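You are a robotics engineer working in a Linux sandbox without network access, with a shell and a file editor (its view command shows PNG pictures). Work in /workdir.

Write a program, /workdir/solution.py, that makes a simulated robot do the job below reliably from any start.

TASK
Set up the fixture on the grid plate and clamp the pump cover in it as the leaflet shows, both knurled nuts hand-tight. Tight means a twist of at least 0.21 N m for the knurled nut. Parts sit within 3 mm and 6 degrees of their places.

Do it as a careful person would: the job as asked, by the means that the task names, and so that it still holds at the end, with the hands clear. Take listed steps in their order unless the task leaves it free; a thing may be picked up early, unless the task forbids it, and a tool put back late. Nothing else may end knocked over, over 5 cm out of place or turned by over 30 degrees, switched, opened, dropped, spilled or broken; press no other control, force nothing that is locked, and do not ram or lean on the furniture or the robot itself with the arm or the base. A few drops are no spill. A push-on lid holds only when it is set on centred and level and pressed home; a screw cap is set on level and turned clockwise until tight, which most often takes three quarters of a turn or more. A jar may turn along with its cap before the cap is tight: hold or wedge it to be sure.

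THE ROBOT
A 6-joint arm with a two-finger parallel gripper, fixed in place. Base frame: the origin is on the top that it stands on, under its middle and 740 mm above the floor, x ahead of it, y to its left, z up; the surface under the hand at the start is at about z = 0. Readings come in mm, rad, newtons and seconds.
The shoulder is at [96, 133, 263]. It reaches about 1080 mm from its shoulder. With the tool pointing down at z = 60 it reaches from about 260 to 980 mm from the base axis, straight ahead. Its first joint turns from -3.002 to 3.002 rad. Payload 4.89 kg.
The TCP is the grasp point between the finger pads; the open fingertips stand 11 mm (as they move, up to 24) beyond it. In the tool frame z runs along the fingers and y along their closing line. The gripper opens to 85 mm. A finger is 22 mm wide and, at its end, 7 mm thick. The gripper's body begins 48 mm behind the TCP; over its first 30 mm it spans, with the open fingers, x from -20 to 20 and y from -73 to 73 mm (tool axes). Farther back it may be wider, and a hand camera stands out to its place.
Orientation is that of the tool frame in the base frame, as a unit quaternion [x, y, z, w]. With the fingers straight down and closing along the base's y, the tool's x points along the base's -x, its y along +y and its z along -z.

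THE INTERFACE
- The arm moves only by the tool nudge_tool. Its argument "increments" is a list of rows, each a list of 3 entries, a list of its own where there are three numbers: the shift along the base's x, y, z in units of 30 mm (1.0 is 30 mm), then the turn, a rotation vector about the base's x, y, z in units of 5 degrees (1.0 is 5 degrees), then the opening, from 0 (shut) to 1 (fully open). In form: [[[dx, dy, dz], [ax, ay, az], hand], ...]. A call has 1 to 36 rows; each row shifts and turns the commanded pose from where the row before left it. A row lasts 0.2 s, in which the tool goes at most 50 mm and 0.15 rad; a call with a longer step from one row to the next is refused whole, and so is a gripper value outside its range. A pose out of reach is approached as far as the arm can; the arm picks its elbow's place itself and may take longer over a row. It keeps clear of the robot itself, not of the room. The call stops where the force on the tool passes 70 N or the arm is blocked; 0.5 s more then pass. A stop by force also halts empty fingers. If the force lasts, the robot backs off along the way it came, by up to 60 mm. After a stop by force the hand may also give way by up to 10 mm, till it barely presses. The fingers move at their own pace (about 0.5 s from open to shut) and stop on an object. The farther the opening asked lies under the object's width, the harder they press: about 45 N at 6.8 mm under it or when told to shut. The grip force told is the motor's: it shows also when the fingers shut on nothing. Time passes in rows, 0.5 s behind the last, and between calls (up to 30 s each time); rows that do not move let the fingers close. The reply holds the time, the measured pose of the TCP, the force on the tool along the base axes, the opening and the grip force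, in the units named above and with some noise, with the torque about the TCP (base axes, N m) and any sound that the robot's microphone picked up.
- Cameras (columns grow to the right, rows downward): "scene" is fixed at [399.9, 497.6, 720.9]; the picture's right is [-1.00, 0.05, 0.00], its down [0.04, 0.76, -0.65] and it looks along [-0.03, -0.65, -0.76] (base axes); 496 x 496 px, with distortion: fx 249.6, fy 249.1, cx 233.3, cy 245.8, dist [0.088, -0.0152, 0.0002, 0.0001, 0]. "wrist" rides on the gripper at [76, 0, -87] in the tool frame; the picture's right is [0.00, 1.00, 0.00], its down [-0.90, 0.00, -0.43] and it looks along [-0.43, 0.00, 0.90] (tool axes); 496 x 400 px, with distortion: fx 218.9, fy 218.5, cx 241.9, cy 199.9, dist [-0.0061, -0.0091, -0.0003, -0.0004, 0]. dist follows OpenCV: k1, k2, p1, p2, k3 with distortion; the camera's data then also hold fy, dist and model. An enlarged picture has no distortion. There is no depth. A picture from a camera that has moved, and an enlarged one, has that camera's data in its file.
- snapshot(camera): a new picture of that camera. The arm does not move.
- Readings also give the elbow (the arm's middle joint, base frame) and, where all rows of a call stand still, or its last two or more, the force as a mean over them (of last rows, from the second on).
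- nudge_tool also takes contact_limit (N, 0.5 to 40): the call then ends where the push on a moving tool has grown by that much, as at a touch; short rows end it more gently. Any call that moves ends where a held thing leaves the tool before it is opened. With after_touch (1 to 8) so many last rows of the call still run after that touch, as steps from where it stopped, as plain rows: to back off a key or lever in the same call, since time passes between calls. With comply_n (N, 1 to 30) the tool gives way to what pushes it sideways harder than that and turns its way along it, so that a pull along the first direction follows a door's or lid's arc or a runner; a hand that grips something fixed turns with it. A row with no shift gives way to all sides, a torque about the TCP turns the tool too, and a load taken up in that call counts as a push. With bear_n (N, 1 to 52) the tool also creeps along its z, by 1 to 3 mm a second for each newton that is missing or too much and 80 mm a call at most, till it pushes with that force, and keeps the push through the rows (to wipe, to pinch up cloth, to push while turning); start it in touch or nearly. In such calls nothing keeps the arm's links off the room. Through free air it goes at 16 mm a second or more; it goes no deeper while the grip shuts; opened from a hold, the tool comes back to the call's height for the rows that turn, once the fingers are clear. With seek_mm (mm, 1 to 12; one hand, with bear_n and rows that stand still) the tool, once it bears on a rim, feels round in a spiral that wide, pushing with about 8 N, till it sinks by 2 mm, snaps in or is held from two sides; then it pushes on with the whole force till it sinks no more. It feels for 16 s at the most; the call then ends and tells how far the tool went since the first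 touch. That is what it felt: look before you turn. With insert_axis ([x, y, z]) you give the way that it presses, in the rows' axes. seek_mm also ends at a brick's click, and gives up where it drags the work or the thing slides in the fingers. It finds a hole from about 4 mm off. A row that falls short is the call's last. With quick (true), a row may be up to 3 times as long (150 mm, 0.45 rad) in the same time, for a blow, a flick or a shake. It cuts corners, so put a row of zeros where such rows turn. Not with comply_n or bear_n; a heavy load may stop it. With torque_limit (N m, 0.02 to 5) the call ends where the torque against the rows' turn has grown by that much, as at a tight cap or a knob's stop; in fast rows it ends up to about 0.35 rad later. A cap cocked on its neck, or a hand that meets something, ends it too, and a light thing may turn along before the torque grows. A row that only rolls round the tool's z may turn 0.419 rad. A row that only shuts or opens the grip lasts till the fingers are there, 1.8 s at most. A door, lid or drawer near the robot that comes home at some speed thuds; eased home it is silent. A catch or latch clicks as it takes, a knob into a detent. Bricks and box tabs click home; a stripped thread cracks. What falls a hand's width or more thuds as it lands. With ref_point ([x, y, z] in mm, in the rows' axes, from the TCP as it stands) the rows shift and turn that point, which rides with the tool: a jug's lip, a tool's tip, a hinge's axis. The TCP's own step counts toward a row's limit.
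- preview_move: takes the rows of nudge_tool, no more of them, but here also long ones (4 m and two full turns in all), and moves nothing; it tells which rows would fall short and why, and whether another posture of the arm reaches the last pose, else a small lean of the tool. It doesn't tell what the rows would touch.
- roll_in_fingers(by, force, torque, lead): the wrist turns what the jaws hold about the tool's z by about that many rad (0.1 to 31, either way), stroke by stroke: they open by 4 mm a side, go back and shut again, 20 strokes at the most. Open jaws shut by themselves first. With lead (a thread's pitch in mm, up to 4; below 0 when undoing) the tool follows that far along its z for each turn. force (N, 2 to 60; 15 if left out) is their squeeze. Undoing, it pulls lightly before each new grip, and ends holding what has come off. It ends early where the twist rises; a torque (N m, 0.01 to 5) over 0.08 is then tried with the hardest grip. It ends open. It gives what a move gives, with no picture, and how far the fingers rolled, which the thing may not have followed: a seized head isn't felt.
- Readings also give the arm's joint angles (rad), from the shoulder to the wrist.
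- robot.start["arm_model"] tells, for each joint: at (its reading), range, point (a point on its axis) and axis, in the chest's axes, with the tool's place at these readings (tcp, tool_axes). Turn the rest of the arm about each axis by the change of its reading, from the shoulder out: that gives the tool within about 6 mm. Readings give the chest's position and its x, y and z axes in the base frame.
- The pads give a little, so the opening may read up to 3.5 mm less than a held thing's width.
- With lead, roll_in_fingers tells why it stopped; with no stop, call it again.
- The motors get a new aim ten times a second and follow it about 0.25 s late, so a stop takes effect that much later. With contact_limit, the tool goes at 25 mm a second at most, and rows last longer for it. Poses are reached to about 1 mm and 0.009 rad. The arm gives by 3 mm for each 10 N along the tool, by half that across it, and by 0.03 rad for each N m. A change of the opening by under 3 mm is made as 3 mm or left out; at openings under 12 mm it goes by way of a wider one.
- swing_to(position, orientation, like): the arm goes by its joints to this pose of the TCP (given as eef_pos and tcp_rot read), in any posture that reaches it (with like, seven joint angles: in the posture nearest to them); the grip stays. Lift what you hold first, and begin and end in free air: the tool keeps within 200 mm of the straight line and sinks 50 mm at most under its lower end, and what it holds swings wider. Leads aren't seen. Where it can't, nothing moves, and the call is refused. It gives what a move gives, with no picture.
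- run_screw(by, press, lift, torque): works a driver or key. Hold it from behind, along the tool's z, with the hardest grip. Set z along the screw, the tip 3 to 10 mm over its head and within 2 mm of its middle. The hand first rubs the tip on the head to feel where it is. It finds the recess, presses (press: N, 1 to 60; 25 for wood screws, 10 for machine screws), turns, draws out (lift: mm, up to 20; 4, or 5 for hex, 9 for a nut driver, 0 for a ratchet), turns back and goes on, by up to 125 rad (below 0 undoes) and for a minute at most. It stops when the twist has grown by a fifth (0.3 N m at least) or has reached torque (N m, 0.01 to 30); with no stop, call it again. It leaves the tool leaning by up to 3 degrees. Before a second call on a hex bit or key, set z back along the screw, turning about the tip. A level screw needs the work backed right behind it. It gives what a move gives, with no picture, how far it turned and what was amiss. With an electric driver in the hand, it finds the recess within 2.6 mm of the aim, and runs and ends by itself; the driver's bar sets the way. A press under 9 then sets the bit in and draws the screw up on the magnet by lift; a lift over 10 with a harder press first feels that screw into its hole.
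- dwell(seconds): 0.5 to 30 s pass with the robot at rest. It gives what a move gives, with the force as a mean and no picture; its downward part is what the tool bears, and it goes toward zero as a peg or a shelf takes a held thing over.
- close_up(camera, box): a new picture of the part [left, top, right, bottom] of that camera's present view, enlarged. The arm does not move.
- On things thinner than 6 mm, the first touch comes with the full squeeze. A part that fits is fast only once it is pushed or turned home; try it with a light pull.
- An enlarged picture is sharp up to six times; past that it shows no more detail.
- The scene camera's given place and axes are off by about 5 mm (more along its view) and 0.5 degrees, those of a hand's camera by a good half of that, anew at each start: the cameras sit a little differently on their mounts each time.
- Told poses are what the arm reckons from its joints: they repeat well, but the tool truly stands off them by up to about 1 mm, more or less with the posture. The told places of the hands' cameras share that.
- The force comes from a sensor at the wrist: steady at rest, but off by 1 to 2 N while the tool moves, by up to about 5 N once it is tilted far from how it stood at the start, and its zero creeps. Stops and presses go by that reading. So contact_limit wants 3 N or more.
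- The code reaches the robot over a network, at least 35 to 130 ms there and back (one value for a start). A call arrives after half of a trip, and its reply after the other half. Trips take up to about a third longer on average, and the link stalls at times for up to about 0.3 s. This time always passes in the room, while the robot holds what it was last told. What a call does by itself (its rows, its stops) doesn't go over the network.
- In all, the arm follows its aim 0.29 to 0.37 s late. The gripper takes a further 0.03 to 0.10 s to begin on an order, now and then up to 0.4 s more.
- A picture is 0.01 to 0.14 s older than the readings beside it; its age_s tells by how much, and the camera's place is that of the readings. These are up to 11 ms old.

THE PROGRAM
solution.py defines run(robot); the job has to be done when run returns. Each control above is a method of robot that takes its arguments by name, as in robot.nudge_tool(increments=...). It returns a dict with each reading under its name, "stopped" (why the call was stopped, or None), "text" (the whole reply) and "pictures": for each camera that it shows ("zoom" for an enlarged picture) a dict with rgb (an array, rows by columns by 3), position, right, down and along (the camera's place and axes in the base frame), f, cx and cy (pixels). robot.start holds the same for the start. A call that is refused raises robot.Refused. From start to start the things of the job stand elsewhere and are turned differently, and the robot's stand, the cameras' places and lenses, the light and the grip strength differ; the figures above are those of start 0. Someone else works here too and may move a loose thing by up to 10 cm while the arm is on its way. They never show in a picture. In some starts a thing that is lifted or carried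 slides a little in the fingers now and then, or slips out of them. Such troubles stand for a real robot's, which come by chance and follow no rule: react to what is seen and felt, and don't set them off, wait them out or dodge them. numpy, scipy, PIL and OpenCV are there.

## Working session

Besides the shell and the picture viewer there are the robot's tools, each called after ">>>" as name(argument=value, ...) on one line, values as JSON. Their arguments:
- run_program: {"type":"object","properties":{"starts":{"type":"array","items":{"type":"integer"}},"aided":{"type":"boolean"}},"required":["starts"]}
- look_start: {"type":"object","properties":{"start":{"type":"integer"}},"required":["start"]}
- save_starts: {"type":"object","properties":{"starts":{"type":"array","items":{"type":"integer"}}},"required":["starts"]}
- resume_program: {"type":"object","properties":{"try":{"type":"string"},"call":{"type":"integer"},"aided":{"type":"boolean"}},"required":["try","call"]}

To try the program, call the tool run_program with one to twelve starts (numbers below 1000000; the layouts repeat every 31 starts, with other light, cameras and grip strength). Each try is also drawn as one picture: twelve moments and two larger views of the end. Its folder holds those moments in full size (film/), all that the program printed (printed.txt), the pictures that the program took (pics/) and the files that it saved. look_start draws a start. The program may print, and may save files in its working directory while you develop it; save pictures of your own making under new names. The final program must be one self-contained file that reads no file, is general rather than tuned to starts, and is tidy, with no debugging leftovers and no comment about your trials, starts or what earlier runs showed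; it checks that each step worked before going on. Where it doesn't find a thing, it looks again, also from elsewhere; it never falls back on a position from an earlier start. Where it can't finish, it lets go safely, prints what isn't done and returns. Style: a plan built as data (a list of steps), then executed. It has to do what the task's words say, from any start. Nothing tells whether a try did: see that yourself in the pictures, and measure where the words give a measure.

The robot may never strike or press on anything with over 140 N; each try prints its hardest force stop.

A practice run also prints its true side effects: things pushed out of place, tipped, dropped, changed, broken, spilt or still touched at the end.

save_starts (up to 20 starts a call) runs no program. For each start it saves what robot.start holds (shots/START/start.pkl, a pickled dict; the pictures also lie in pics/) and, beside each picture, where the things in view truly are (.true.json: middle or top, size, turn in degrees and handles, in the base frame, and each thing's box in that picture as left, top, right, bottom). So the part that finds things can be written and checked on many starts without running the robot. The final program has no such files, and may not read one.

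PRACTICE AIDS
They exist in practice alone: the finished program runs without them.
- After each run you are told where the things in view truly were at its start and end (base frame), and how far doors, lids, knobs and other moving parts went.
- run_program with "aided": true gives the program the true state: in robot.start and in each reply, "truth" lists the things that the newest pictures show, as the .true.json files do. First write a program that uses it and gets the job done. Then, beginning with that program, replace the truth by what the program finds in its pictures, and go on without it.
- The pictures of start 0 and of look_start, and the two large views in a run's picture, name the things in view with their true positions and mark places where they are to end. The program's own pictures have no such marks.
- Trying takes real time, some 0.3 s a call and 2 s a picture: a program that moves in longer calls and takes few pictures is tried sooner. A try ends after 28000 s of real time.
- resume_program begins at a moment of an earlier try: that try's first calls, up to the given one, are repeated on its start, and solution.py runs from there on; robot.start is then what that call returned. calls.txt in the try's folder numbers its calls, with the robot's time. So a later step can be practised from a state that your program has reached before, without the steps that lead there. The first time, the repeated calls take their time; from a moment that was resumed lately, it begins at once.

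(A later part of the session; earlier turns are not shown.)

```bash
cd /workdir && cat src/20_things.py src/30_arm.py
```

```text
# ---------------------------------------------------------------- the things

PLATE_THICK = 22
STUD_TOP = 55
THREAD_PITCH = 1.25
STUDS = [(-80, 0, 0), (80, 0, 0)]
GRID = np.array([(x, y, 0) for x in range(-120, 121, 40) for y in (-40, 0, 40)
                 if (x, y, 0) not in STUDS], float)
GRID_RIMS = np.concatenate([ring(hole - depth * UP, radius) for hole in GRID
                            for radius, depth in ((6.2, 0.9), (7.1, 0))])
PLATE = Shape(slab=(octagon(145, 65, 4), -PLATE_THICK, 0))
PLATE_TABS = Shape(slab=(octagon(166, 12, 1), -PLATE_THICK, -10))
STUD = Shape([(7.5, 0), (7.5, 6), (4, 6), (4, STUD_TOP - 2), (3, STUD_TOP)])
PEG_SHOULDER = 14  # the washers wait on pegs
PEG = Shape([(7, 0), (7, PEG_SHOULDER), (3.2, PEG_SHOULDER), (3.2, 20)])
STRIP = Shape(slab=(octagon(54, 15, 1), 0, 5))  # it carries the two pegs
LEAFLET_WIDTH = 420  # a tent card, with its origin in the middle of its front foot
LEAFLET = np.array([(x, y, z) for x in within(LEAFLET_WIDTH / 2, 15) for foot in (0, 193)
                    for y, z in np.linspace((foot, 0), (150, 265), 21)])

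ROUND = np.arange(24) * 15 * DEG
LEANS = within(145, 5) * DEG

# A way to pinch a part, in its frame: the width there, the points midway between the
# fingers' contacts, and the turns that the tool may have.
Grip = namedtuple("Grip", "width contact turns")


def across(width, low, high, x=0, yaws=ROUND):
    """A grip on the sides, between two heights."""
    return Grip(width, lattice([x], [0], np.arange(low, high, 0.5) + 0.25),
                [hand_pose((0, 0, 0), yaw, lean) for yaw in yaws for lean in LEANS])


def endwise(length):
    """A grip on the two ends of a round part that has fallen over."""
    return Grip(length, lattice(within(2, 0.5), [0], [length / 2]),
                [upright((0, 0, 0), yaw) @ pose(turn=(side * np.pi / 2, 0, 0))
                 for yaw in ROUND for side in (1, -1)])


# floor: the least height of the fingertips when it stands; entry: how far over its seat it
# meets the fixture; rests: the tilts at which it can lie, in degrees; repeat: the turn after
# which it looks the same (0 for round parts); spare: grips that only serve to move it.
Kind = namedtuple("Kind", "shape colour floor entry rests repeat grips spare")

KINDS = {
    "rest pad": Kind(
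        Shape([(4.5, 0), (5.5, 1.2), (5.5, 14), (10, 14), (10, 27), (9, 28)]),
        "grey", floor=16.5, entry=14, rests=(0, 90, 180, 72), repeat=0,
        grips=[across(20, 14, 27)], spare=[across(11, 1, 13), endwise(28)]),
    "locating pin": Kind(
        Shape([(4.7, 0), (5.9, 1.5), (5.9, 14), (10, 14), (10, 28), (5, 28), (5, 37), (3.3, 40)]),
        "brass", floor=16.5, entry=14, rests=(0, 90), repeat=0,
        grips=[across(20, 14, 28)], spare=[across(11.8, 1, 13), across(10, 29, 37), endwise(40)]),
    "heel post": Kind(
        Shape([(4.5, 0), (5.4, 1.2), (5.4, 14), (10, 14), (10, 42), (4, 42), (4, 48), (2.3, 51)]),
        "red", floor=17, entry=14, rests=(0, 90), repeat=0,
        grips=[across(20, 14, 42)], spare=[across(10.8, 1, 13), endwise(51)]),
    "datum ball": Kind(
        Shape([(4.9, 0), (5.9, 1.2), (5.9, 14), (9, 14), (9, 24), (3.9, 24), (3.9, 35)],
              ball=(8, 42)),
        "grey", floor=16, entry=14, rests=(0, 93), repeat=0,
        grips=[across(18, 14, 24)], spare=[across(11.8, 1, 13), across(16, 40, 44), endwise(50)]),
    "pump cover": Kind(
        Shape([(21, 14), (21, 33), (20, 34)], (octagon(55, 55, 8), 0, 14),
              [(40, 40, 5.3, 14), (-40, -40, 5.3, 14), (40, -40, 3.2, 14), (-40, 40, 3.2, 14),
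               (0, 0, 11, 34)]),
        "grey", floor=16.5, entry=12, rests=(0,), repeat=np.pi,
        grips=[across(42, 14, 33)], spare=[]),
    "clamp strap": Kind(
        Shape(slab=([(-46, -12), (32, -12), (46, -6), (46, 6), (32, 12), (-46, 12)], 0, 12),
              holes=[(6, 0, 4.7, 12), (-34, 0, 4.7, 12)]),
        "blue", floor=2.5, entry=STUD_TOP - 28, rests=(0,), repeat=2 * np.pi,
        grips=[across(24, 0, 12, x, (0, np.pi)) for x in (0, -16, 16, -32)], spare=[]),
    "thick washer": Kind(
        Shape([(11, 0), (11, 5.4), (10.4, 6)], holes=[(0, 0, 4.25, 6)], chamfer=0.6),
        "grey", floor=0.8, entry=STUD_TOP - 40, rests=(0, 90), repeat=0,
        grips=[across(22, 0, 6)], spare=[endwise(6)]),
    "knurled nut": Kind(
        Shape([(5, 0), (8.3, 0), (9, 0.7), (9, 6.1), (15.1, 6.1), (15.8, 6.9), (15.8, 17.2),
               (15.2, 18)], holes=[(0, 0, 4.25, 18)], chamfer=0.3),
        "grey", floor=4.5, entry=STUD_TOP - 46, rests=(0, 42, 90, 180), repeat=0,
        grips=[across(31.5, 6, 17.5)], spare=[endwise(18)]),
}


class Thing:
    """A part, where it was last seen."""

    def __init__(self, name, at):
        self.name, self.kind, self.shape, self.at = name, KINDS[name], KINDS[name].shape, at

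    @property
    def middle(self):
        return carry(self.at, self.shape.middle)

    @property
    def cloud(self):
        return carry(self.at, self.shape.cloud)


# ---------------------------------------------------------------- the arm

FULL_OPENING = 85.0


def fingertip(opening):
    """How far the fingertips stand beyond the TCP: they move on an arc."""
    return np.sqrt(57.15 ** 2 - (opening / 2 - 4.9) ** 2) - 32.6


def hand_boxes(opening):
    """Boxes (low, high) in the tool's frame round the +y half of the hand, fingers first."""
    tip, y = fingertip(opening), opening / 2
    return np.array([[(-11, y, tip - 6), (11, y + 9, tip)],
                     [(-11, y, tip - 38), (11, y + 17, tip - 6)],
                     [(-20, y, tip - 72), (20, y + 32, tip - 38)],
                     [(-20, 0, -100), (20, 70, -45)],
                     [(-45, 0, -200), (45, 45, -70)],
                     [(40, 0, -122), (100, 18, -80)],
                     [(-66, 0, -122), (-38, 22, -72)]])


def hand_corners(opening):
    """The corners of the hand's boxes, those of the fingertips first."""
    return np.concatenate([lattice(*box.T) * (1, side, 1)
                           for box in hand_boxes(opening) for side in (1, -1)])


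def box_gap(points, boxes):
    """The least distance of the points from the boxes and their mirror images in y."""
    folded = np.c_[points[:, 0], np.abs(points[:, 1]), points[:, 2]][:, None]
    out = np.maximum(boxes[:, 0] - folded, folded - boxes[:, 1])
    gaps = np.linalg.norm(np.maximum(out, 0), axis=-1) + np.minimum(out.max(-1), 0)
    return gaps.min(initial=np.inf)


def rod_gap(points, start, end, radius):
    way = end - start
    along = np.clip((points - start) @ way / (way @ way), 0, 1)
    return np.linalg.norm(points - start - np.outer(along, way), axis=1).min(initial=np.inf) - radius


Posture = namedtuple("Posture", "pan roll rods")


class Arm:
    """The robot's controls, and the geometry of its links."""

    def __init__(self, robot):
        self.robot, self.state = robot, robot.start
        self.grip = self.state["opening"]
        model = robot.start["arm_model"]
        axes = np.array(robot.start["chest axes"])
        points = np.array(model["point"]) @ axes + robot.start["chest position"]
        tcp = np.array(model["tcp"]) @ axes + robot.start["chest position"]
        across, length = np.array(model["axis"][1]) @ axes, np.linalg.norm
        self.base = points[0]
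        self.offsets = (points[[3, 5]] - self.base) @ across
        self.upper = length(np.cross(points[3] - points[1], across))
        self.fore = length(points[4] - points[3])
        self.reach = (tcp - points[5]) @ (np.array(model["axis"][6]) @ axes)
        self.wrist = abs((tcp - points[5]) @ (np.array(model["axis"][5]) @ axes))
        self.roll_limit = model["range"][6][1] - 0.05

    def call(self, control, **arguments):
        try:
            self.state = getattr(self.robot, control)(**arguments)
        except self.robot.Refused as refusal:
            raise Trouble(f"the robot refused: {refusal}") from refusal
        if DEBUG:
            s = self.state
            log('     ', control.replace('nudge_tool', '>'), {k: v for k, v in arguments.items() if k != 'increments'} or '', s['time'], s['eef_pos'], s['contact_force'], s['opening'], (s['stopped'] or '').split(';')[0], [l for l in s['text'].split('\n') if not l.startswith(('time','eef','tcp','contact_f','ft_t','opening','finger_f','joint','elbow','chest','stopped'))] or '')
        return self.state

    @property
    def at(self):
        return pose(self.state["eef_pos"], Rotation.from_quat(self.state["tcp_rot"]).as_rotvec())

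    @property
    def opening(self):
        return self.state["opening"]

    def posture(self, tool):
        """How the arm stands with the tool at that pose, or None if it can't."""
        knuckle = tool[:3, 3] - self.reach * tool[:3, 2]
        x, y, _ = knuckle - self.base
        if np.hypot(x, y) < self.offsets[1] + 60:
            return None
        pan = np.arctan2(y, x) - np.arcsin(self.offsets[1] / np.hypot(x, y))
        across = np.array([-np.sin(pan), np.cos(pan), 0])
        ahead = unit(np.cross(tool[:3, 2], across))
        wrist = knuckle - self.wrist * ahead
        fore_end = wrist - (self.offsets[1] - self.offsets[0]) * across
        shoulder = self.base + self.offsets[0] * across
        span = np.linalg.norm(fore_end - shoulder)
        if not 170 < span < self.upper + self.fore - 8:
            return None
        along = (span ** 2 + self.upper ** 2 - self.fore ** 2) / (2 * span)
        way = (fore_end - shoulder) / span
        elbow = shoulder + along * way + np.sqrt(self.upper ** 2 - along ** 2) * np.cross(way, across)
        roll = np.arctan2(ahead @ tool[:3, 1], -ahead @ tool[:3, 0])
        rods = [(elbow, fore_end, 44), (fore_end - 22 * across, wrist, 46),
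                (wrist - 20 * ahead, knuckle, 46),
                (knuckle - 20 * tool[:3, 2], knuckle + 100 * tool[:3, 2], 46)]
        return Posture(pan, roll, rods) if abs(roll) < self.roll_limit else None

    def path(self, goal, start=None, stride=40.0):
        """Poses on the straight way to goal, turning the way round that the wrist allows."""
        start = self.at if start is None else start
        leans = [swing(-UP, tool[:3, 2]) for tool in (start, goal)]
        yaws = [yaw_of(pose(turn=-lean) @ tool) + np.pi for lean, tool in zip(leans, (start, goal))]
        turn, before, after = wrap(yaws[1] - yaws[0]), self.posture(start), self.posture(goal)
        if after is None:
            raise Trouble("a pose is out of the arm's reach")
        if before is not None:
            allowed = wrap(after.pan - before.pan) - (after.roll - before.roll)
            turn = allowed + wrap(turn - allowed)
        way = goal[:3, 3] - start[:3, 3]
        angle = np.hypot(turn, np.linalg.norm(leans[1] - leans[0]))
        count = int(np.ceil(max(np.linalg.norm(way) / stride, angle / 0.13, 1)))
        return [pose(start[:3, 3] + t * way, leans[0] + t * (leans[1] - leans[0]))
                @ hand_pose((0, 0, 0), yaws[0] + t * turn) for t in np.linspace(0, 1, count + 1)]

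    def _row(self, start, end, count=1):
        """A row that goes one of count equal steps from one pose to another."""
        shift, turn = end[:3, 3] - start[:3, 3], rotvec(end @ inverse(start))
        return [(shift / count / 30).tolist(), (turn / count / (5 * DEG)).tolist(),
                float(np.clip(self.grip / FULL_OPENING, 0, 1))]

    def allows(self, poses):
        """Whether the arm can go through the poses without meeting the robot or its cameras."""
        poses = poses[::1 + len(poses) // 35] + poses[-1:]
        rows = [self._row(a, b) for a, b in zip([self.at] + poses, poses)]
        return "fall short" not in self.robot.preview_move(increments=rows)["text"]

    def follow(self, poses, opening=None, **guard):
        """Go through the poses, a row for each. Tells whether it got there without a touch."""
        self.grip = self.grip if opening is None else opening
        rows = []
        for a, b in zip([self.at] + poses, poses):
            count = 1 + int(max(np.linalg.norm((b - a)[:3, 3]) / 48,
                                np.linalg.norm(rotvec(b @ inverse(a))) / 0.145))
            rows += count * [self._row(a, b, count)]
        for start in range(0, len(rows), 36):
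            stopped = self.call("nudge_tool", increments=rows[start:start + 36], **guard)["stopped"]
            if stopped and not (guard and "as was asked" in stopped):
                raise Trouble(stopped)
            if stopped:
                return False
        if np.linalg.norm(self.at[:3, 3] - poses[-1][:3, 3]) > 8:
            raise Trouble("the arm fell short of its goal")
        return True

    def go(self, goal, opening=None, stride=40.0, **guard):
        """Go straight to goal. Tells whether it got there without a touch."""
        return self.follow(self.path(goal, stride=stride)[1:], opening, **guard)

    def aim(self, goal, tolerance):
        """A short, careful move that is repeated while the joints' play leaves it off its goal."""
        for _ in range(3):
            off = np.linalg.norm((goal - self.at)[:3, 3] * (1, 1, 0.5))
            askew = np.linalg.norm(rotvec(inverse(goal) @ self.at))
            if max(off, 60 * askew) < tolerance or not self.go(goal, stride=5, contact_limit=8):
                break

    def still(self, rows=1, opening=None, **guard):
        """Rows that stand still, to work the fingers or to press."""
        self.grip = self.grip if opening is None else opening
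        return self.call("nudge_tool", increments=[self._row(self.at, self.at)] * rows, **guard)
```

```bash
cd /workdir && cat src/40_eye.py
```

```text
# ---------------------------------------------------------------- pictures

CLEAR_ROWS = 212  # the hand never shows in the rows of the wrist picture above this one
DIRECTIONS = 12

# log(red / green) and log(blue / green), counted from the table's, and how much they vary.
HUES = {"table": (0, 0, 0.045), "grey": (0.14, 0.13, 0.055), "brass": (0.33, -0.42, 0.13),
        "red": (1.0, -0.07, 0.27), "blue": (-0.17, 0.48, 0.13)}


def camera_pose(picture):
    axes = np.transpose([picture[axis] for axis in ("right", "down", "along")])
    return pose(picture["position"], Rotation.from_matrix(axes).as_rotvec())


def disc(radius):
    return cv2.getStructuringElement(cv2.MORPH_ELLIPSE, (2 * int(round(radius)) + 1,) * 2)


class View:
    """An enlarged picture of the wrist camera, with the camera's and the tool's pose."""

    def __init__(self, picture, eye, tool, opening, shrink=1):
        self.picture, self.eye, self.tool, self.opening = picture, eye, tool, opening
        self.focal = picture["f"] / shrink
        self.centre = np.array([picture["cx"], picture["cy"]]) / shrink - 0.5
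        self.rgb = cv2.resize(picture["rgb"].astype(np.float32), None, fx=1 / shrink,
                              fy=1 / shrink, interpolation=cv2.INTER_AREA)
        self.size = np.array(self.rgb.shape[1::-1])
        soft = cv2.GaussianBlur(np.sqrt((self.rgb + 2) / 255), (0, 0), 0.9)
        self.slopes = [cv2.Sobel(soft, -1, *order, scale=1 / 8) for order in ((1, 0), (0, 1))]
        self.grain = 0.002 + 2.5 * np.median(np.linalg.norm(self.slopes[0], axis=-1))
        self._shrunk = {}

    def coarse(self, point, density=1.5):
        """The same view with about so many pixels to a mm at that point."""
        shrink = int(round(self.scale(point) / density))
        if shrink > 1 and shrink not in self._shrunk:
            self._shrunk[shrink] = View(self.picture, self.eye, self.tool, self.opening, shrink)
        return self._shrunk.get(shrink, self)

    @cached_property
    def paints(self):
        """For each colour, where the picture has it."""
        light = np.log(cv2.GaussianBlur(self.rgb, (0, 0), 0.8) + 6) - self.eye.table_light
        hue, level = light[..., ::2] - light[..., 1:2], light.mean(2)
        nearest = np.argmin([np.linalg.norm(hue - centre, axis=-1) / spread
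                             for *centre, spread in HUES.values()], 0)
        paints = {name: nearest == index for index, name in enumerate(HUES)}
        black = paints["table"] & (level < -0.9)
        paints["table"] &= ~black
        paints["grey"] |= black
        paints["pale"] = paints["grey"] & (level > -0.6)
        return {name: mask.astype(np.float32) for name, mask in paints.items()}

    @cached_property
    def contrasts(self):
        """For each direction, where the picture has an edge across it."""
        angles = np.arange(DIRECTIONS, dtype=np.float32) * np.pi / DIRECTIONS
        return [cv2.GaussianBlur(self._strength(*self.slopes, normal)[1], (0, 0), 0.8)
                for normal in np.c_[np.cos(angles), np.sin(angles)]]

    @property
    def camera(self):
        return self.tool @ self.eye.mount @ self.eye.correction

    def project(self, points):
        local = carry(inverse(self.camera), points)
        return local[..., :2] / np.maximum(local[..., 2:], 1) * self.focal + self.centre

    def ground(self, pixels, z):
        """Where the rays through these pixels meet the level z."""
        flat = (np.asarray(pixels, float) - self.centre) / self.focal
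        rays = np.concatenate([flat, np.ones_like(flat[..., :1])], -1) @ self.camera[:3, :3].T
        origin = self.camera[:3, 3]
        return origin + rays * (z - origin[2]) / np.minimum(rays[..., 2:], -1e-3)

    def scale(self, point):
        """Pixels to a mm at that point."""
        return self.focal / carry(inverse(self.camera), point)[2]

    @staticmethod
    def sample(image, pixels):
        pixels = pixels.astype(np.float32)
        return cv2.remap(image, pixels[..., 0], pixels[..., 1], cv2.INTER_LINEAR,
                         borderMode=cv2.BORDER_REPLICATE)

    def shows(self, points, margin=2):
        """Which points lie in the picture and not behind the hand."""
        points = np.asarray(points, float)
        pixels = self.project(points)
        inside = ((pixels > margin) & (pixels < self.size - 1 - margin)).all(-1)
        local = inverse(self.tool)
        origin = carry(local, self.camera[:3, 3])
        rays = (carry(local, points) - origin)[..., None, :] + 1e-9
        boxes = hand_boxes(self.opening + 2)[:4]
        boxes = np.concatenate([boxes, boxes * (1, -1, 1)])
        a, b = (boxes[:, 0] - origin) / rays, (boxes[:, 1] - origin) / rays
        enter, leave = np.minimum(a, b).max(-1), np.maximum(a, b).min(-1)
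        return inside & ~((enter < leave) & (enter < 1) & (leave > 0)).any(-1)

    def outline(self, shape, at):
        """The shape's edges that this view shows, in the shape's frame."""
        edges = shape.edges(carry(inverse(at), self.camera[:3, 3]))
        return edges[self.shows(carry(at, edges[:, 0]))]

    def trace(self, edges, at):
        """The edges' pixels, and their normals in the picture."""
        pixels = self.project(carry(at, edges[:, 0]))
        along = unit(self.project(carry(at, edges[:, 0] + 0.1 * edges[:, 1])) - pixels)
        return pixels, along @ [[0, 1], [-1, 0]]

    def _strength(self, dx, dy, normal):
        """From 0 to 1: how clearly these slopes are those of an edge with that normal."""
        nx, ny = normal[..., :1], normal[..., 1:]
        slope = np.maximum(np.linalg.norm(dx * nx + dy * ny, axis=-1)
                           - np.linalg.norm(dy * nx - dx * ny, axis=-1), 0)
        return slope, slope ** 2 / (slope ** 2 + self.grain ** 2)

    def snap(self, pixels, normals, reach):
        """The picture's edges near the pixels: how far along the normals, and how clear."""
        steps = np.linspace(-2.5, 2.5, 21) * reach
        probes = pixels[:, None] + steps[:, None] * normals[:, None]
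        slope, clear = self._strength(*(self.sample(s, probes) for s in self.slopes),
                                      normals[:, None])
        near = np.exp(-0.5 * (steps / reach) ** 2)
        weight = (slope * clear) ** 1.5 * near + 1e-9
        return weight @ steps / weight.sum(1), (clear * near).max(1)

    def match(self, edges, at, shifts, paint=None, core=()):
        """For each shift of the pose: the share of the edges that fit, less where the
        points of the core don't have that paint."""
        pixels, normals = self.trace(edges, at)
        middle = carry(at, edges[:, 0].mean(0))
        offsets = self.project(middle + shifts) - self.project(middle)
        low = offsets.min(0)
        size = np.ceil(offsets.max(0) - low).astype(int) + 2

        def mean(images, pixels):
            total = sum(cv2.getRectSubPix(image, size.tolist(), centre.tolist())
                        for image, centre in zip(images, pixels + low + (size - 1) / 2))
            return map_coordinates(total, (offsets - low).T[::-1], order=1) / len(pixels)

        sectors = np.round(np.arctan2(normals[:, 1], normals[:, 0]) / np.pi * DIRECTIONS)
        share = mean([self.contrasts[int(sector) % DIRECTIONS] for sector in sectors], pixels)
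        if len(core):
            share *= np.minimum(mean([self.paints[paint]] * len(core), self.project(core)) / 0.6, 1)
        return share

    def scores(self, kind, at, shifts):
        """How well a part fits at each shift of its pose, and how many of its edges show."""
        edges, core = self.outline(kind.shape, at), carry(at, kind.shape.core)
        if len(edges) < 12:
            return np.zeros(len(shifts)), 1e-9
        edges, shown = edges[::1 + len(edges) // 120], len(edges)
        return self.match(edges, at, shifts, kind.colour, core[self.shows(core)]), shown

    def agreement(self, kind, at):
        """From 0 to 1: how well a part at that pose explains the picture."""
        edges, core = self.outline(kind.shape, at), carry(at, kind.shape.core)
        core = core[self.shows(core)]
        if len(edges) < 12 or not len(core):
            return 0.0
        painted = self.sample(self.coarse(core[0]).paints[kind.colour],
                              self.coarse(core[0]).project(core)[None]).mean()
        return self.snap(*self.trace(edges, at), 1.0)[1].mean() * min(painted / 0.6, 1)

    def detail(self, points):
        """How much fine print there is on a face, given as a plan of its points."""
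        face = self.sample(np.log(self.rgb.mean(2) + 8), self.project(points))
        return np.median(np.abs(cv2.GaussianBlur(face, (0, 0), 1.5) - cv2.GaussianBlur(face, (0, 0), 6)))

    def blobs(self, kind, level, known):
        """Places at that level where there is a patch of the part's colour and about its
        size, outside the known clouds of points."""
        mask = self.paints[kind.colour].astype(np.uint8)
        scale = self.scale(self.ground(self.size / 2, level))
        for cloud in known:
            cloud = cloud[carry(inverse(self.camera), cloud)[:, 2] > 20]
            if not len(cloud):
                continue
            pixels = np.clip(self.project(cloud), -5000, 5000).astype(np.int32)
            cv2.fillConvexPoly(mask, cv2.convexHull(pixels), 0)
        length, width = np.ptp(kind.shape.cloud, axis=0).max(), np.ptp(kind.shape.cloud[:, 1])
        outlines = cv2.findContours(mask, cv2.RETR_LIST, cv2.CHAIN_APPROX_SIMPLE)[0]
        for outline in outlines:
            if cv2.contourArea(outline) < (0.6 * width * scale) ** 2:
                cv2.fillPoly(mask, [outline], 1)
        solid = cv2.distanceTransform(mask, cv2.DIST_L2, 3) / scale
        spots = []
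        for least in (0.12 * width, 0.3 * width):
            _, _, stats, centres = cv2.connectedComponentsWithStats((solid > least).astype(np.uint8))
            spots += [self.ground(centre, level) for (*_, area), centre in zip(stats[1:], centres[1:])
                      if (0.4 * width - 2 * least) * width < area / scale ** 2 < 2 * length * width]
        return [spot for spot in spots if self.shows(spot)]


def refine(views, shape, at, spread, axes=np.eye(3)):
    """Fit a shape's pose to the edges in the views.

    spread: how far it may be off along and about the axes (columns), in mm and rad.
    """
    spread, change, centre, start = np.array(spread, float), np.zeros(6), carry(at, shape.middle), at

    def moved(change):
        step = change * spread
        return shifted(turned(start, axes @ step[3:], centre), axes @ step[:3])

    for reach in (3, 2, 2, 1.5, 1.2, 1.2):
        rows = [np.zeros((0, 8))]
        for view in views:
            edges = view.outline(shape, at)
            if len(edges) >= 12:
                pixels, normals = view.trace(edges, at)
                slopes = [((view.project(carry(moved(change + 0.01 * d), edges[:, 0])) - pixels)
                           * normals).sum(1) / 0.01 for d in np.eye(6)]
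                rows.append(np.transpose([*view.snap(pixels, normals, reach), *slopes]))
        rows = np.concatenate(rows)
        offsets, clear, slopes, step = rows[:, 0], rows[:, 1], rows[:, 2:], np.zeros(6)
        for _ in range(3):
            weight = clear ** 2 / (1 + ((offsets - slopes @ step) / (0.6 * reach)) ** 2) / reach ** 2
            step = np.linalg.solve(slopes.T * weight @ slopes + np.eye(6),
                                   slopes.T * weight @ offsets - change)
        change += step
        at = moved(change)
    return at


def seek(views, kind, guesses, shifts, spread, axes=np.eye(3), density=3.0):
    """The pose, near a guess moved by one of the shifts, at which a part fits the views best.

    Gives its agreement and the pose.
    """
    rough, fitted = [], []
    for at in guesses:
        scores, weights = zip(*(view.coarse(at[:3, 3], density).scores(kind, at, shifts)
                                for view in views))
        total = np.average(scores, 0, weights) - 0.0005 * np.linalg.norm(shifts, axis=1)
        for _ in range(1 + (len(guesses) < 4)):
            rough.append((total.max(), shifted(at, shifts[total.argmax()])))
            total[np.linalg.norm(shifts - shifts[total.argmax()], axis=1) < 2] = 0
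    rough.sort(key=first, reverse=True)
    for score, at in rough[:3]:
        if score > max(0.15, 0.8 * rough[0][0]):
            at = refine(views, kind.shape, at, spread, axes)
            fitted.append((np.mean([view.agreement(kind, at) for view in views]), at))
    return max(fitted, key=first, default=(0.0, guesses[0]))


class Eye:
    """The wrist camera."""

    def __init__(self, arm):
        self.arm = arm
        picture = arm.robot.start["pictures"]["wrist"]
        self.mount = inverse(arm.at) @ camera_pose(picture)
        self.correction = np.eye(4)
        self.table_light = None
        self.focal, self.centre = picture["f"], np.array([picture["cx"], picture["cy"]])
        self.size = np.array(picture["rgb"].shape[1::-1], float)

    def shoot(self, low, high):
        """A view of that part of the picture, placed where the arm reckons its tool to be."""
        box = np.r_[np.maximum(low, 0), np.minimum(high, self.size)]
        reply = self.arm.robot.close_up(camera="wrist", box=box.round().astype(int).tolist())
        picture = reply["pictures"]["zoom"]
        tool = pose(self.arm.at[:3, 3], rotvec(camera_pose(picture) @ inverse(self.mount)))
        view = View(picture, self, tool, self.arm.opening)
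        if DEBUG: keep_view(view, reply)
        return view

    def look(self, points, margin):
        """A picture of the points and so many mm round them."""
        local = carry(inverse(self.arm.at @ self.mount @ self.correction), np.atleast_2d(points))
        depth = np.maximum(local[:, 2:], 30)
        pixels, pad = local[:, :2] / depth * self.focal + self.centre, margin * self.focal / depth
        low = np.clip((pixels - pad).min(0), 0, self.size - 1)
        high = np.clip((pixels + pad).max(0), 0, self.size - 1)
        half = self.size / 2 * np.clip(((high - low) / self.size).max(), 1 / 6, 1)
        middle = np.clip((low + high) / 2, half, self.size - half)
        return self.shoot(middle - half, middle + half)

    def take_table_colour(self, view, plate):
        """Colours are judged against that of the table round the plate."""
        around = lattice(within(200, 5), within(110, 5), [-PLATE_THICK])
        around = carry(plate, around[(np.abs(around[:, :2]) > (170, 85)).any(1)])
        colours = view.sample(view.rgb, view.project(around[view.shows(around)])[None])[0]
        self.table_light = np.median(np.log(colours + 6), 0)

    def stand(self, point, yaw, distance, slant=0.0, lean=0.0):
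        """The tool's pose that has point at that distance, slant off the fingers' direction."""
        tool = hand_pose((0, 0, 0), yaw, lean)
        ray = tool[:3, :3] @ (-np.sin(slant), 0, np.cos(slant))
        return shifted(tool, point - distance * ray - carry(tool, self.mount[:3, 3]))

    def calibrate(self, views, plate, top):
        """Correct the camera's mount by views of the plate, whose top is at z = top.

        Gives the plate's pose and the share of the holes' rims that fits.
        """
        def place(x):
            self.correction = pose(x[:3], x[3:6] / 300)
            return upright((x[6], x[7], top), x[8] / 100)

        x = np.r_[np.zeros(6), plate[:2, 3], 100 * yaw_of(plate)]
        for reach in (0, 3, 2, 1.5, 1.2, 1.2, 1.2):
            plate, seen = place(x), []
            for view in views:
                rims = GRID_RIMS[view.shows(carry(plate, GRID_RIMS[:, 0]))]
                pixels, normals = view.trace(rims, plate)
                if reach:
                    offsets, clear = view.snap(pixels, normals, reach)
                else:
                    shifts = lattice(within(14, 0.5), within(14, 0.5), [0])
                    shift = shifts[view.match(rims, plate, shifts).argmax()]
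                    moved = view.project(carry(plate, rims[:, 0]) + shift) - pixels
                    offsets, clear = (moved * normals).sum(1), np.ones(len(rims))
                seen.append((view, rims[:, 0], pixels, normals, offsets, clear))

            def misfit(x):
                plate = place(x)
                return np.concatenate([x[:6] / 3] + [
                    clear * (((view.project(carry(plate, points)) - pixels) * normals).sum(1) - offsets)
                    for view, points, pixels, normals, offsets, clear in seen])

            x = least_squares(misfit, x, loss="soft_l1", f_scale=0.5 * reach or 3, max_nfev=8).x
        return place(x), np.concatenate([entry[-1] for entry in seen]).mean()


def best_stamp(layers, step, turn):
    """The cell and the yaw at which points, laid on plans with x down the rows, score most.

    layers: pairs of a plan and its points. The score is the product of the layers' means.
    """
    margin = int(max(np.linalg.norm(points, axis=1).max() for _, points in layers) / step) + 2
    padded = [np.pad(plan.astype(np.float32), margin) for plan, _ in layers]
    (rows, columns), best = layers[0][0].shape, ((0, 0), 0.0, 0.0)
    for yaw in np.arange(0, turn, 1.5 * DEG):
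        total = 1.0
        for plan, (_, points) in zip(padded, layers):
            cells = np.round(carry(upright((0, 0, 0), yaw), points) / step).astype(int) + margin
            total = total * sum(plan[i:i + rows, j:j + columns] for i, j, _ in cells) / len(cells)
        if total.max() > best[2]:
            best = (np.unravel_index(total.argmax(), total.shape), yaw, total.max())
    return best


def find_grid(view, z, step=2.0):
    """The pose at which the plate's holes fit the picture best, and the share that is there."""
    corners = view.ground([(0, 0), (view.size[0], 0), view.size, (0, view.size[1])], z)[:, :2]
    below = view.camera[:2, 3]
    low, high = np.maximum(corners.min(0), below - 550), np.minimum(corners.max(0), below + 550)
    x, y = np.meshgrid(*(np.arange(a, b, step) for a, b in zip(low, high)), indexing="ij")
    pixels = view.project(np.dstack([x, y, np.full_like(x, z)]))
    light = np.log(view.sample(view.rgb.mean(2), pixels) + 8)
    around = cv2.morphologyEx(light, cv2.MORPH_CLOSE, np.ones((int(18 / step),) * 2))
    dark = np.minimum(cv2.GaussianBlur(around - light, (0, 0), 1.0) / 0.5, 1)
    dark *= ((pixels > 0) & (pixels < view.size)).all(-1)
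    spots = np.maximum(dark - 2 * cv2.blur(dark, (int(40 / step),) * 2) + 0.2, 0) * (dark > 0.3)
    cell, yaw, share = best_stamp([(spots, GRID)], step, np.pi)
    return upright((x[cell], y[cell], z), yaw), share


class Ground:
    """A plan of the table round the plate, made from views."""

    STEP = 4
    BLOCK_HEIGHT = 25

    def __init__(self, views, plate):
        steps = within(680, self.STEP)
        cells = plate[:3, 3] + lattice(steps, steps, [-PLATE_THICK])
        self.cells = cells.reshape(len(steps), len(steps), 3)
        self.on_plate = PLATE.contains(carry(inverse(plate), self.cells + UP), -8)
        self.bare = self._painted(views, 0, "table")
        self.pale = self._painted(views, 0, "pale")
        self.solid = (self._painted(views, 0, "grey", "brass") & ~self.bare
                      & ~self._painted(views, self.BLOCK_HEIGHT, "table"))

    def _painted(self, views, height, *paints):
        """The cells that, at that height, have one of these paints in some view."""
        painted = np.zeros(self.cells.shape[:2], bool)
        for view in views:
            pixels = view.project(self.cells + height * UP)
            hit = view.sample(sum(view.paints[paint] for paint in paints), pixels) > 0.5
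            hit &= ((pixels > 0) & (pixels < view.size)).all(-1)
            painted[hit] |= view.shows(self.cells[hit] + height * UP)
        return painted

    def leaflet(self):
        """The leaflet's pose and how well it fits: a straight edge between paper and table."""
        half = LEAFLET_WIDTH / 2
        before = lattice(within(half, 20), [-5], [0])
        beside = lattice([-half - 20, -half - 6, half + 6, half + 20], [-5, 8], [0])
        behind = lattice(np.linspace(5 - half, half - 5, 16), [5, 50], [0])
        cell, yaw, share = best_stamp([(self.bare, np.r_[before, beside]),
                                       (self.pale & ~self.bare & ~self.on_plate, behind)],
                                      self.STEP, 2 * np.pi)
        return upright(self.cells[cell], yaw), share

    def blocks(self, things):
        """Points on the tops of broad things other than these, such as the rack."""
        solid = (self.solid & ~self.on_plate & (self._room(things) > 5)).astype(np.uint8)
        broad = cv2.dilate(cv2.erode(solid, disc(22 / self.STEP)), disc(32 / self.STEP))
        return self.cells[(solid & broad) > 0] + self.BLOCK_HEIGHT * UP

    def _room(self, things):
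        clouds = np.concatenate([thing.cloud[::3, :2] for thing in things] + [[(1e6, 1e6)]])
        return KDTree(clouds).query(self.cells[..., :2], distance_upper_bound=200)[0]

    def clearings(self, things, base, near):
        """A few places with much bare table round them, in easy reach and not far from near."""
        room = self.STEP * cv2.distanceTransform(self.bare.astype(np.uint8), cv2.DIST_L2, 3)
        merit = (np.minimum(np.minimum(room, self._room(things)), 100) - 0.08 * apart(self.cells, near)
                 - 0.3 * np.maximum(np.abs(apart(self.cells, base) - 520) - 100, 0))
        merit[np.minimum(room, self._room(things)) < 45] = -np.inf
        for _ in range(3):
            if merit.max() > -np.inf:
                spot = self.cells[np.unravel_index(merit.argmax(), merit.shape)]
                merit[apart(self.cells, spot) < 120] = -np.inf
                yield spot
```

```bash
cd /workdir && cat src/45_cell.py src/48_room.py
```

```text
# ---------------------------------------------------------------- what stands where

def attitudes(kind, tilt):
    """The turns, a step apart, that a part can have at that tilt in degrees."""
    if not kind.repeat:
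        return [tipped((0, 0, 0), yaw, tilt * DEG) for yaw in (ROUND if tilt % 180 else [0])]
    sides = np.arange(4 if tilt else 1) * np.pi / 2
    return [tipped((0, 0, 0), yaw + side, tilt * DEG) @ upright((0, 0, 0), -side)
            for yaw in np.arange(0, kind.repeat, (10 if tilt else 5) * DEG) for side in sides]


class Cell:
    """What is known of the workplace."""

    def __init__(self, plate):
        self.plate = plate
        self.ground = None
        self.leaflet = np.zeros((0, 3))
        self.furniture = np.zeros((0, 3))
        self.things = []

    @property
    def table(self):
        return self.plate[2, 3] - PLATE_THICK

    def plate_clouds(self):
        clouds = [PLATE.cloud, PLATE_TABS.cloud] + [STUD.cloud + stud for stud in STUDS]
        return [carry(self.plate, cloud) for cloud in clouds]

    def obstacles(self, but=None):
        """Points on all that stands on the table, the leaflet apart."""
        return np.concatenate([self.furniture, *self.plate_clouds()]
                              + [thing.cloud for thing in self.things if thing is not but])

    def furnish(self):
        """Take in the rack, and the pegs under the washers with their strip."""
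        pegs = [np.r_[thing.at[:2, 3], self.table] for thing in self.things
                if thing.at[2, 3] > self.table + PEG_SHOULDER / 2]
        clouds = [self.ground.blocks(self.things)] + [PEG.cloud + peg for peg in pegs]
        if len(pegs) == 2:
            strip = upright(np.mean(pegs, 0), np.arctan2(*(pegs[1] - pegs[0])[1::-1]))
            clouds.append(carry(strip, STRIP.cloud))
        self.furniture = np.concatenate(clouds)

    def missing(self):
        return Counter(step.kind for step in PLAN) - Counter(thing.name for thing in self.things)

    def blobs(self, views, name):
        """Places where the views show an unexplained patch like such a part."""
        kind, spots = KINDS[name], []
        known = [self.leaflet] + [t.cloud for t in self.things if t.kind.colour == kind.colour]
        known += self.plate_clouds() if kind.colour == "grey" else []
        for view in views:
            for spot in view.blobs(kind, self.table + 14, known):
                if all(apart(spot, other) > 14 for other in spots):
                    spots.append(spot)
        return spots

    def examine(self, views, name, spot, tilts=None, reach=20):
        """The agreement and the pose of such a part within reach of the spot.

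        tilts: those to start from, in degrees; with none, it is taken to stand as laid out.
        """
        kind, fallen = KINDS[name], bool(tilts)
        views = [view for view in views
                 if view.shows(spot + lattice([-12, 12], [-12, 12], [0, 20])).mean() > 0.7]
        views = sorted(views, key=lambda view: apart(view.camera[:3, 3], spot))[:3]
        if not views:
            return 0.0, upright(spot)
        rise = PEG_SHOULDER if name == "thick washer" else 0
        if fallen:
            obstacles = self.obstacles()
            below = obstacles[apart(obstacles, spot) < reach + np.ptp(kind.shape.cloud[:, 0]) / 2]
            rise = max(rise, below[:, 2].max(initial=0) - self.table)
        guesses = []
        for level in np.arange(0, rise + 1, 25) + min(rise / 2, 12):
            guesses += [kind.shape.resting(turn, np.r_[spot[:2], self.table + level])
                        for tilt in tilts or [0] for turn in attitudes(kind, tilt)]
        shifts = lattice(within(reach), within(reach), within(min(rise / 2, 12), 1.75))
        sway = 0.2 if fallen else 0.004
        spread = (2, 2, 2 if rise or fallen else 0.3, sway, sway, 0.1)
        score, at = seek(views, kind, guesses, shifts, spread, density=1.5)
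        return score, self.settled(kind, at)

    def settled(self, kind, at):
        """The pose, put exactly on the table, a peg or the plate if it nearly lies so."""
        if not kind.repeat:
            at = tipped(at[:3, 3], np.arctan2(at[1, 2], at[0, 2]), tilt_of(at))
        tilt = min(np.radians(kind.rests), key=lambda rest: abs(rest - tilt_of(at)))
        middle, yaw = carry(at, kind.shape.middle), np.arctan2(-at[0, 1], at[1, 1])
        for level in (0, PEG_SHOULDER, PLATE_THICK):
            flat = kind.shape.resting(tipped(middle, yaw, tilt),
                                      np.r_[middle[:2], self.table + level])
            if (abs(tilt - tilt_of(at)) < 7 * DEG
                    and abs(carry(flat, kind.shape.middle)[2] - middle[2]) < 2.5):
                return flat
        return at

    def is_free(self, thing):
        """Whether the thing would stand clear of the table, the plate and the other parts."""
        core = carry(thing.at, thing.shape.core)
        if (thing.cloud[:, 2].min() < self.table - 2.5
                or PLATE.contains(carry(inverse(self.plate), core)).mean() > 0.4):
            return False
        others = [(other.shape, other.at) for other in self.things if other is not thing]
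        others += [(STUD, self.plate @ pose(stud)) for stud in STUDS]
        return not any(shape.contains(carry(inverse(at), core)).mean() > 0.1
                       or thing.shape.contains(carry(inverse(thing.at) @ at, shape.core)).mean() > 0.1
                       for shape, at in others)


# ---------------------------------------------------------------- holds and ways

MOST_LEAN = 56 * DEG

# Where a part is to go: into its seat, or else down on the table at that tilt.
Goal = namedtuple("Goal", "place yaws tilt is_seat")
# hold: the tool's pose in the part's frame; the fingers close from opening to width.
Grasp = namedtuple("Grasp", "merit thing hold opening width goal")


def bite(shape, grip, turn, floors):
    """The hold with that turn that takes most of the part between the fingers, and how much.

    floors: the planes (normal, level) of the part's frame that the fingertips stay above.
    """
    axes, offsets = turn[:3, :3], lattice(within(12), [0], within(12, 0.4))
    tips = grip.contact.mean(0) + offsets @ axes.T
    allowed = np.all([tips @ normal - np.abs(normal @ axes) @ (11, grip.width / 2 + 12, 0) > level
                      for normal, level in floors], 0)
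    wider = shape.cloud[np.abs((shape.cloud - tips[0]) @ axes[:, 1]) > grip.width / 2 + 0.7]
    local = (wider - tips[:, None]) @ axes
    allowed &= ~((np.abs(local[..., 0]) < 12.5) & (local[..., 2] < 1.5)).any(1)
    local = (grip.contact - tips[:, None]) @ axes
    depth = np.minimum(-local[..., 2] / 6, (10 - np.abs(local[..., 0])) / 2)
    length = 0.5 * np.clip(depth, 0, 1).sum(1) * allowed
    best = np.argmax(np.minimum(length, 22) - 0.1 * np.abs(offsets[:, 0]) - 0.05 * offsets[:, 2]
                     - 9 * ~allowed)
    return pose(tips[best]) @ turn @ pose(-fingertip(grip.width) * UP), length[best]


def floor_of(kind, up):
    """The plane on which a part lies when that direction of its frame points up."""
    return (UP, kind.floor) if up[2] > 0.99 else (up, (kind.shape.cloud @ up).min() + 1.5)


def laid(hold, tilt):
    """A round part's turn that has that tilt, and the hand that holds it as high as can be."""
    x, y, _ = hold[:3, 2] + 0.01 * hold[:3, 0]
    return tipped((0, 0, 0), 0, tilt) @ upright((0, 0, 0), -np.arctan2(y, x) * bool(tilt))


def shortfall(kind, hold, width):
    """How far the fingertips reach under the part's floor."""
    return kind.floor - carry(hold, hand_corners(width)[:16])[:, 2].min()


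def comfort(gap):
    """What a gap round the hand is worth: the first mm count most."""
    return 5 * np.sqrt(min(gap, 10)) if gap > 0 else -np.inf


class Room:
    """The room that the arm has among the things, one of them left out."""

    def __init__(self, arm, cell, but=None):
        self.arm, self.cell = arm, cell
        self.points = cell.obstacles(but)
        self.tree = KDTree(self.points[:, :2])

    def gap(self, tool, opening, load=None, under=1.0):
        """The least gap round the arm and its load, not counting what is that far under them."""
        posture = self.arm.posture(tool)
        if posture is None:
            return -np.inf
        heights = carry(tool, hand_corners(opening))[:, 2] - self.cell.table
        solids, lowest = [(tool, hand_boxes(opening))], heights.min()
        if load:
            solids.append((tool @ load.held, load.shape.box))
            lowest = min(lowest, carry(tool @ load.held, load.shape.cloud)[:, 2].min() - self.cell.table)
        near = self.points[self.tree.query_ball_point(tool[:2, 3], 190)]
        near = near[near[:, 2] > self.cell.table + lowest - under]
        leaflet = self.cell.leaflet
        gaps = [heights[48:].min() - 6, lowest if lowest < under - 1 else np.inf]
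        for at, boxes in solids:
            gaps += [box_gap(carry(inverse(at), near), boxes),
                     box_gap(carry(inverse(at), leaflet), boxes) - 10]
        for start, end, radius in posture.rods:
            low = min(start[2], end[2]) - radius - self.cell.table
            gaps += [low - 15, rod_gap(leaflet, start, end, radius) - 10]
            if low < 100:
                gaps.append(rod_gap(self.points, start, end, radius) - 10)
        return min(gaps)

    def way(self, start, goal, opening, load):
        """Poses from above start to above goal, as low as a safe gap allows; none if it can't.

        The empty hand keeps above the height of the parts; a load is carried low and slowly.
        """
        stride, margin, least = (20, 12, 0) if load else (40, 14, 105)
        poses, lifts = self.arm.path(goal, start, stride), []
        for tool in poses:
            low = max(self.cell.table + least - tool[2, 3], 0)
            lifts.append(next((lift for lift in np.arange(low, 300, 6) if self.gap(
                shifted(tool, lift * UP), opening, load, margin + 1) > margin), None))
            if lifts[-1] is None:
                return []
        steps = np.abs(np.subtract.outer(*2 * [np.arange(len(poses))]))
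        lifts = (np.array(lifts) - 0.7 * stride * np.maximum(steps - 1, 0)).max(1)
        return [shifted(tool, lift * UP) for tool, lift in zip(poses, lifts)]

    def placing(self, kind, hold, width, goal, near):
        """The merit of the best pose at the goal for a part held so, and that pose.

        near: a pose of the tool from which the wrist should not have to turn far.
        """
        roll, options, best = self.arm.posture(near), [], (-np.inf, None)
        above = goal.is_seat * max(shortfall(kind, hold, width), 0) * UP
        for yaw in goal.yaws:
            at = upright(goal.place, yaw) @ laid(hold, goal.tilt)
            at = at if goal.is_seat else kind.shape.resting(at, goal.place)
            tool = shifted(at @ hold, above)
            posture = self.arm.posture(tool)
            if posture and -tool[2, 2] > np.cos(MOST_LEAN + 10 * DEG):
                cost = (0.3 * abs(posture.roll - (roll.roll if roll else 0))
                        + 3 * max(abs(posture.roll) - 2, 0))
                options.append((cost, at, tool))
        for cost, at, tool in sorted(options, key=first):
            if comfort(10) - cost > best[0] and self.arm.posture(shifted(tool, 90 * UP)):
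                best = max(best, (comfort(self.gap(tool, width + 8)) - cost, at), key=first)
        return best

    def grasp(self, thing, grips, goal, straight, refused):
        """The best grasp that takes the thing to the goal, if any; straight: along its axis."""
        kind, up = thing.kind, thing.at[2, :3]
        options, best = [], (-np.inf, None)
        for rank, grip in enumerate(grips):
            for turn in grip.turns:
                if -up @ turn[:3, 2] > np.cos(MOST_LEAN) and not (straight and turn[2, 2] > -0.999):
                    up_at_goal = laid(turn, goal.tilt)[2, :3]
                    leans = np.arccos(np.clip(-turn[:3, 2] @ np.c_[up, up_at_goal], -1, 1))
                    if leans.max() < MOST_LEAN:
                        options.append(((14 * leans + 8 * leans ** 2).sum() + rank, grip, turn,
                                        up_at_goal))
        for cost, grip, turn, up_at_goal in sorted(options, key=first):
            if 2 * comfort(10) + min(0.35 * len(grip.contact), 8) - cost < best[0] + 1:
                continue
            floors = [floor_of(kind, up), floor_of(kind, up_at_goal)]
            if goal.is_seat and up[2] < 0.7:
                floors[1] = (UP, kind.floor - 6)
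            hold, length = bite(kind.shape, grip, turn, floors)
            tool = thing.at @ hold
            if (length < 1.5 or straight and apart(hold[:3, 3], UP) > 1
                    or not self.arm.posture(shifted(tool, 90 * UP))
                    or any(np.abs(tool - other)[:3].dot((10, 10, 10, 0.2)).max() < 4
                           for other in refused)):
                continue
            gap = self.gap(tool, grip.width + 6)
            merit = comfort(gap) + min(length, 8) - cost
            if merit + comfort(10) > best[0]:
                merit += self.placing(kind, hold, grip.width, goal, tool)[0]
                merit -= 0.4 * abs(self.arm.posture(tool).roll)
                opening = grip.width + np.clip(gap + 4, 6, 14)
                best = max(best, (merit, Grasp(merit, thing, hold, opening, grip.width, goal)),
                           key=first)
        return best[1]
```

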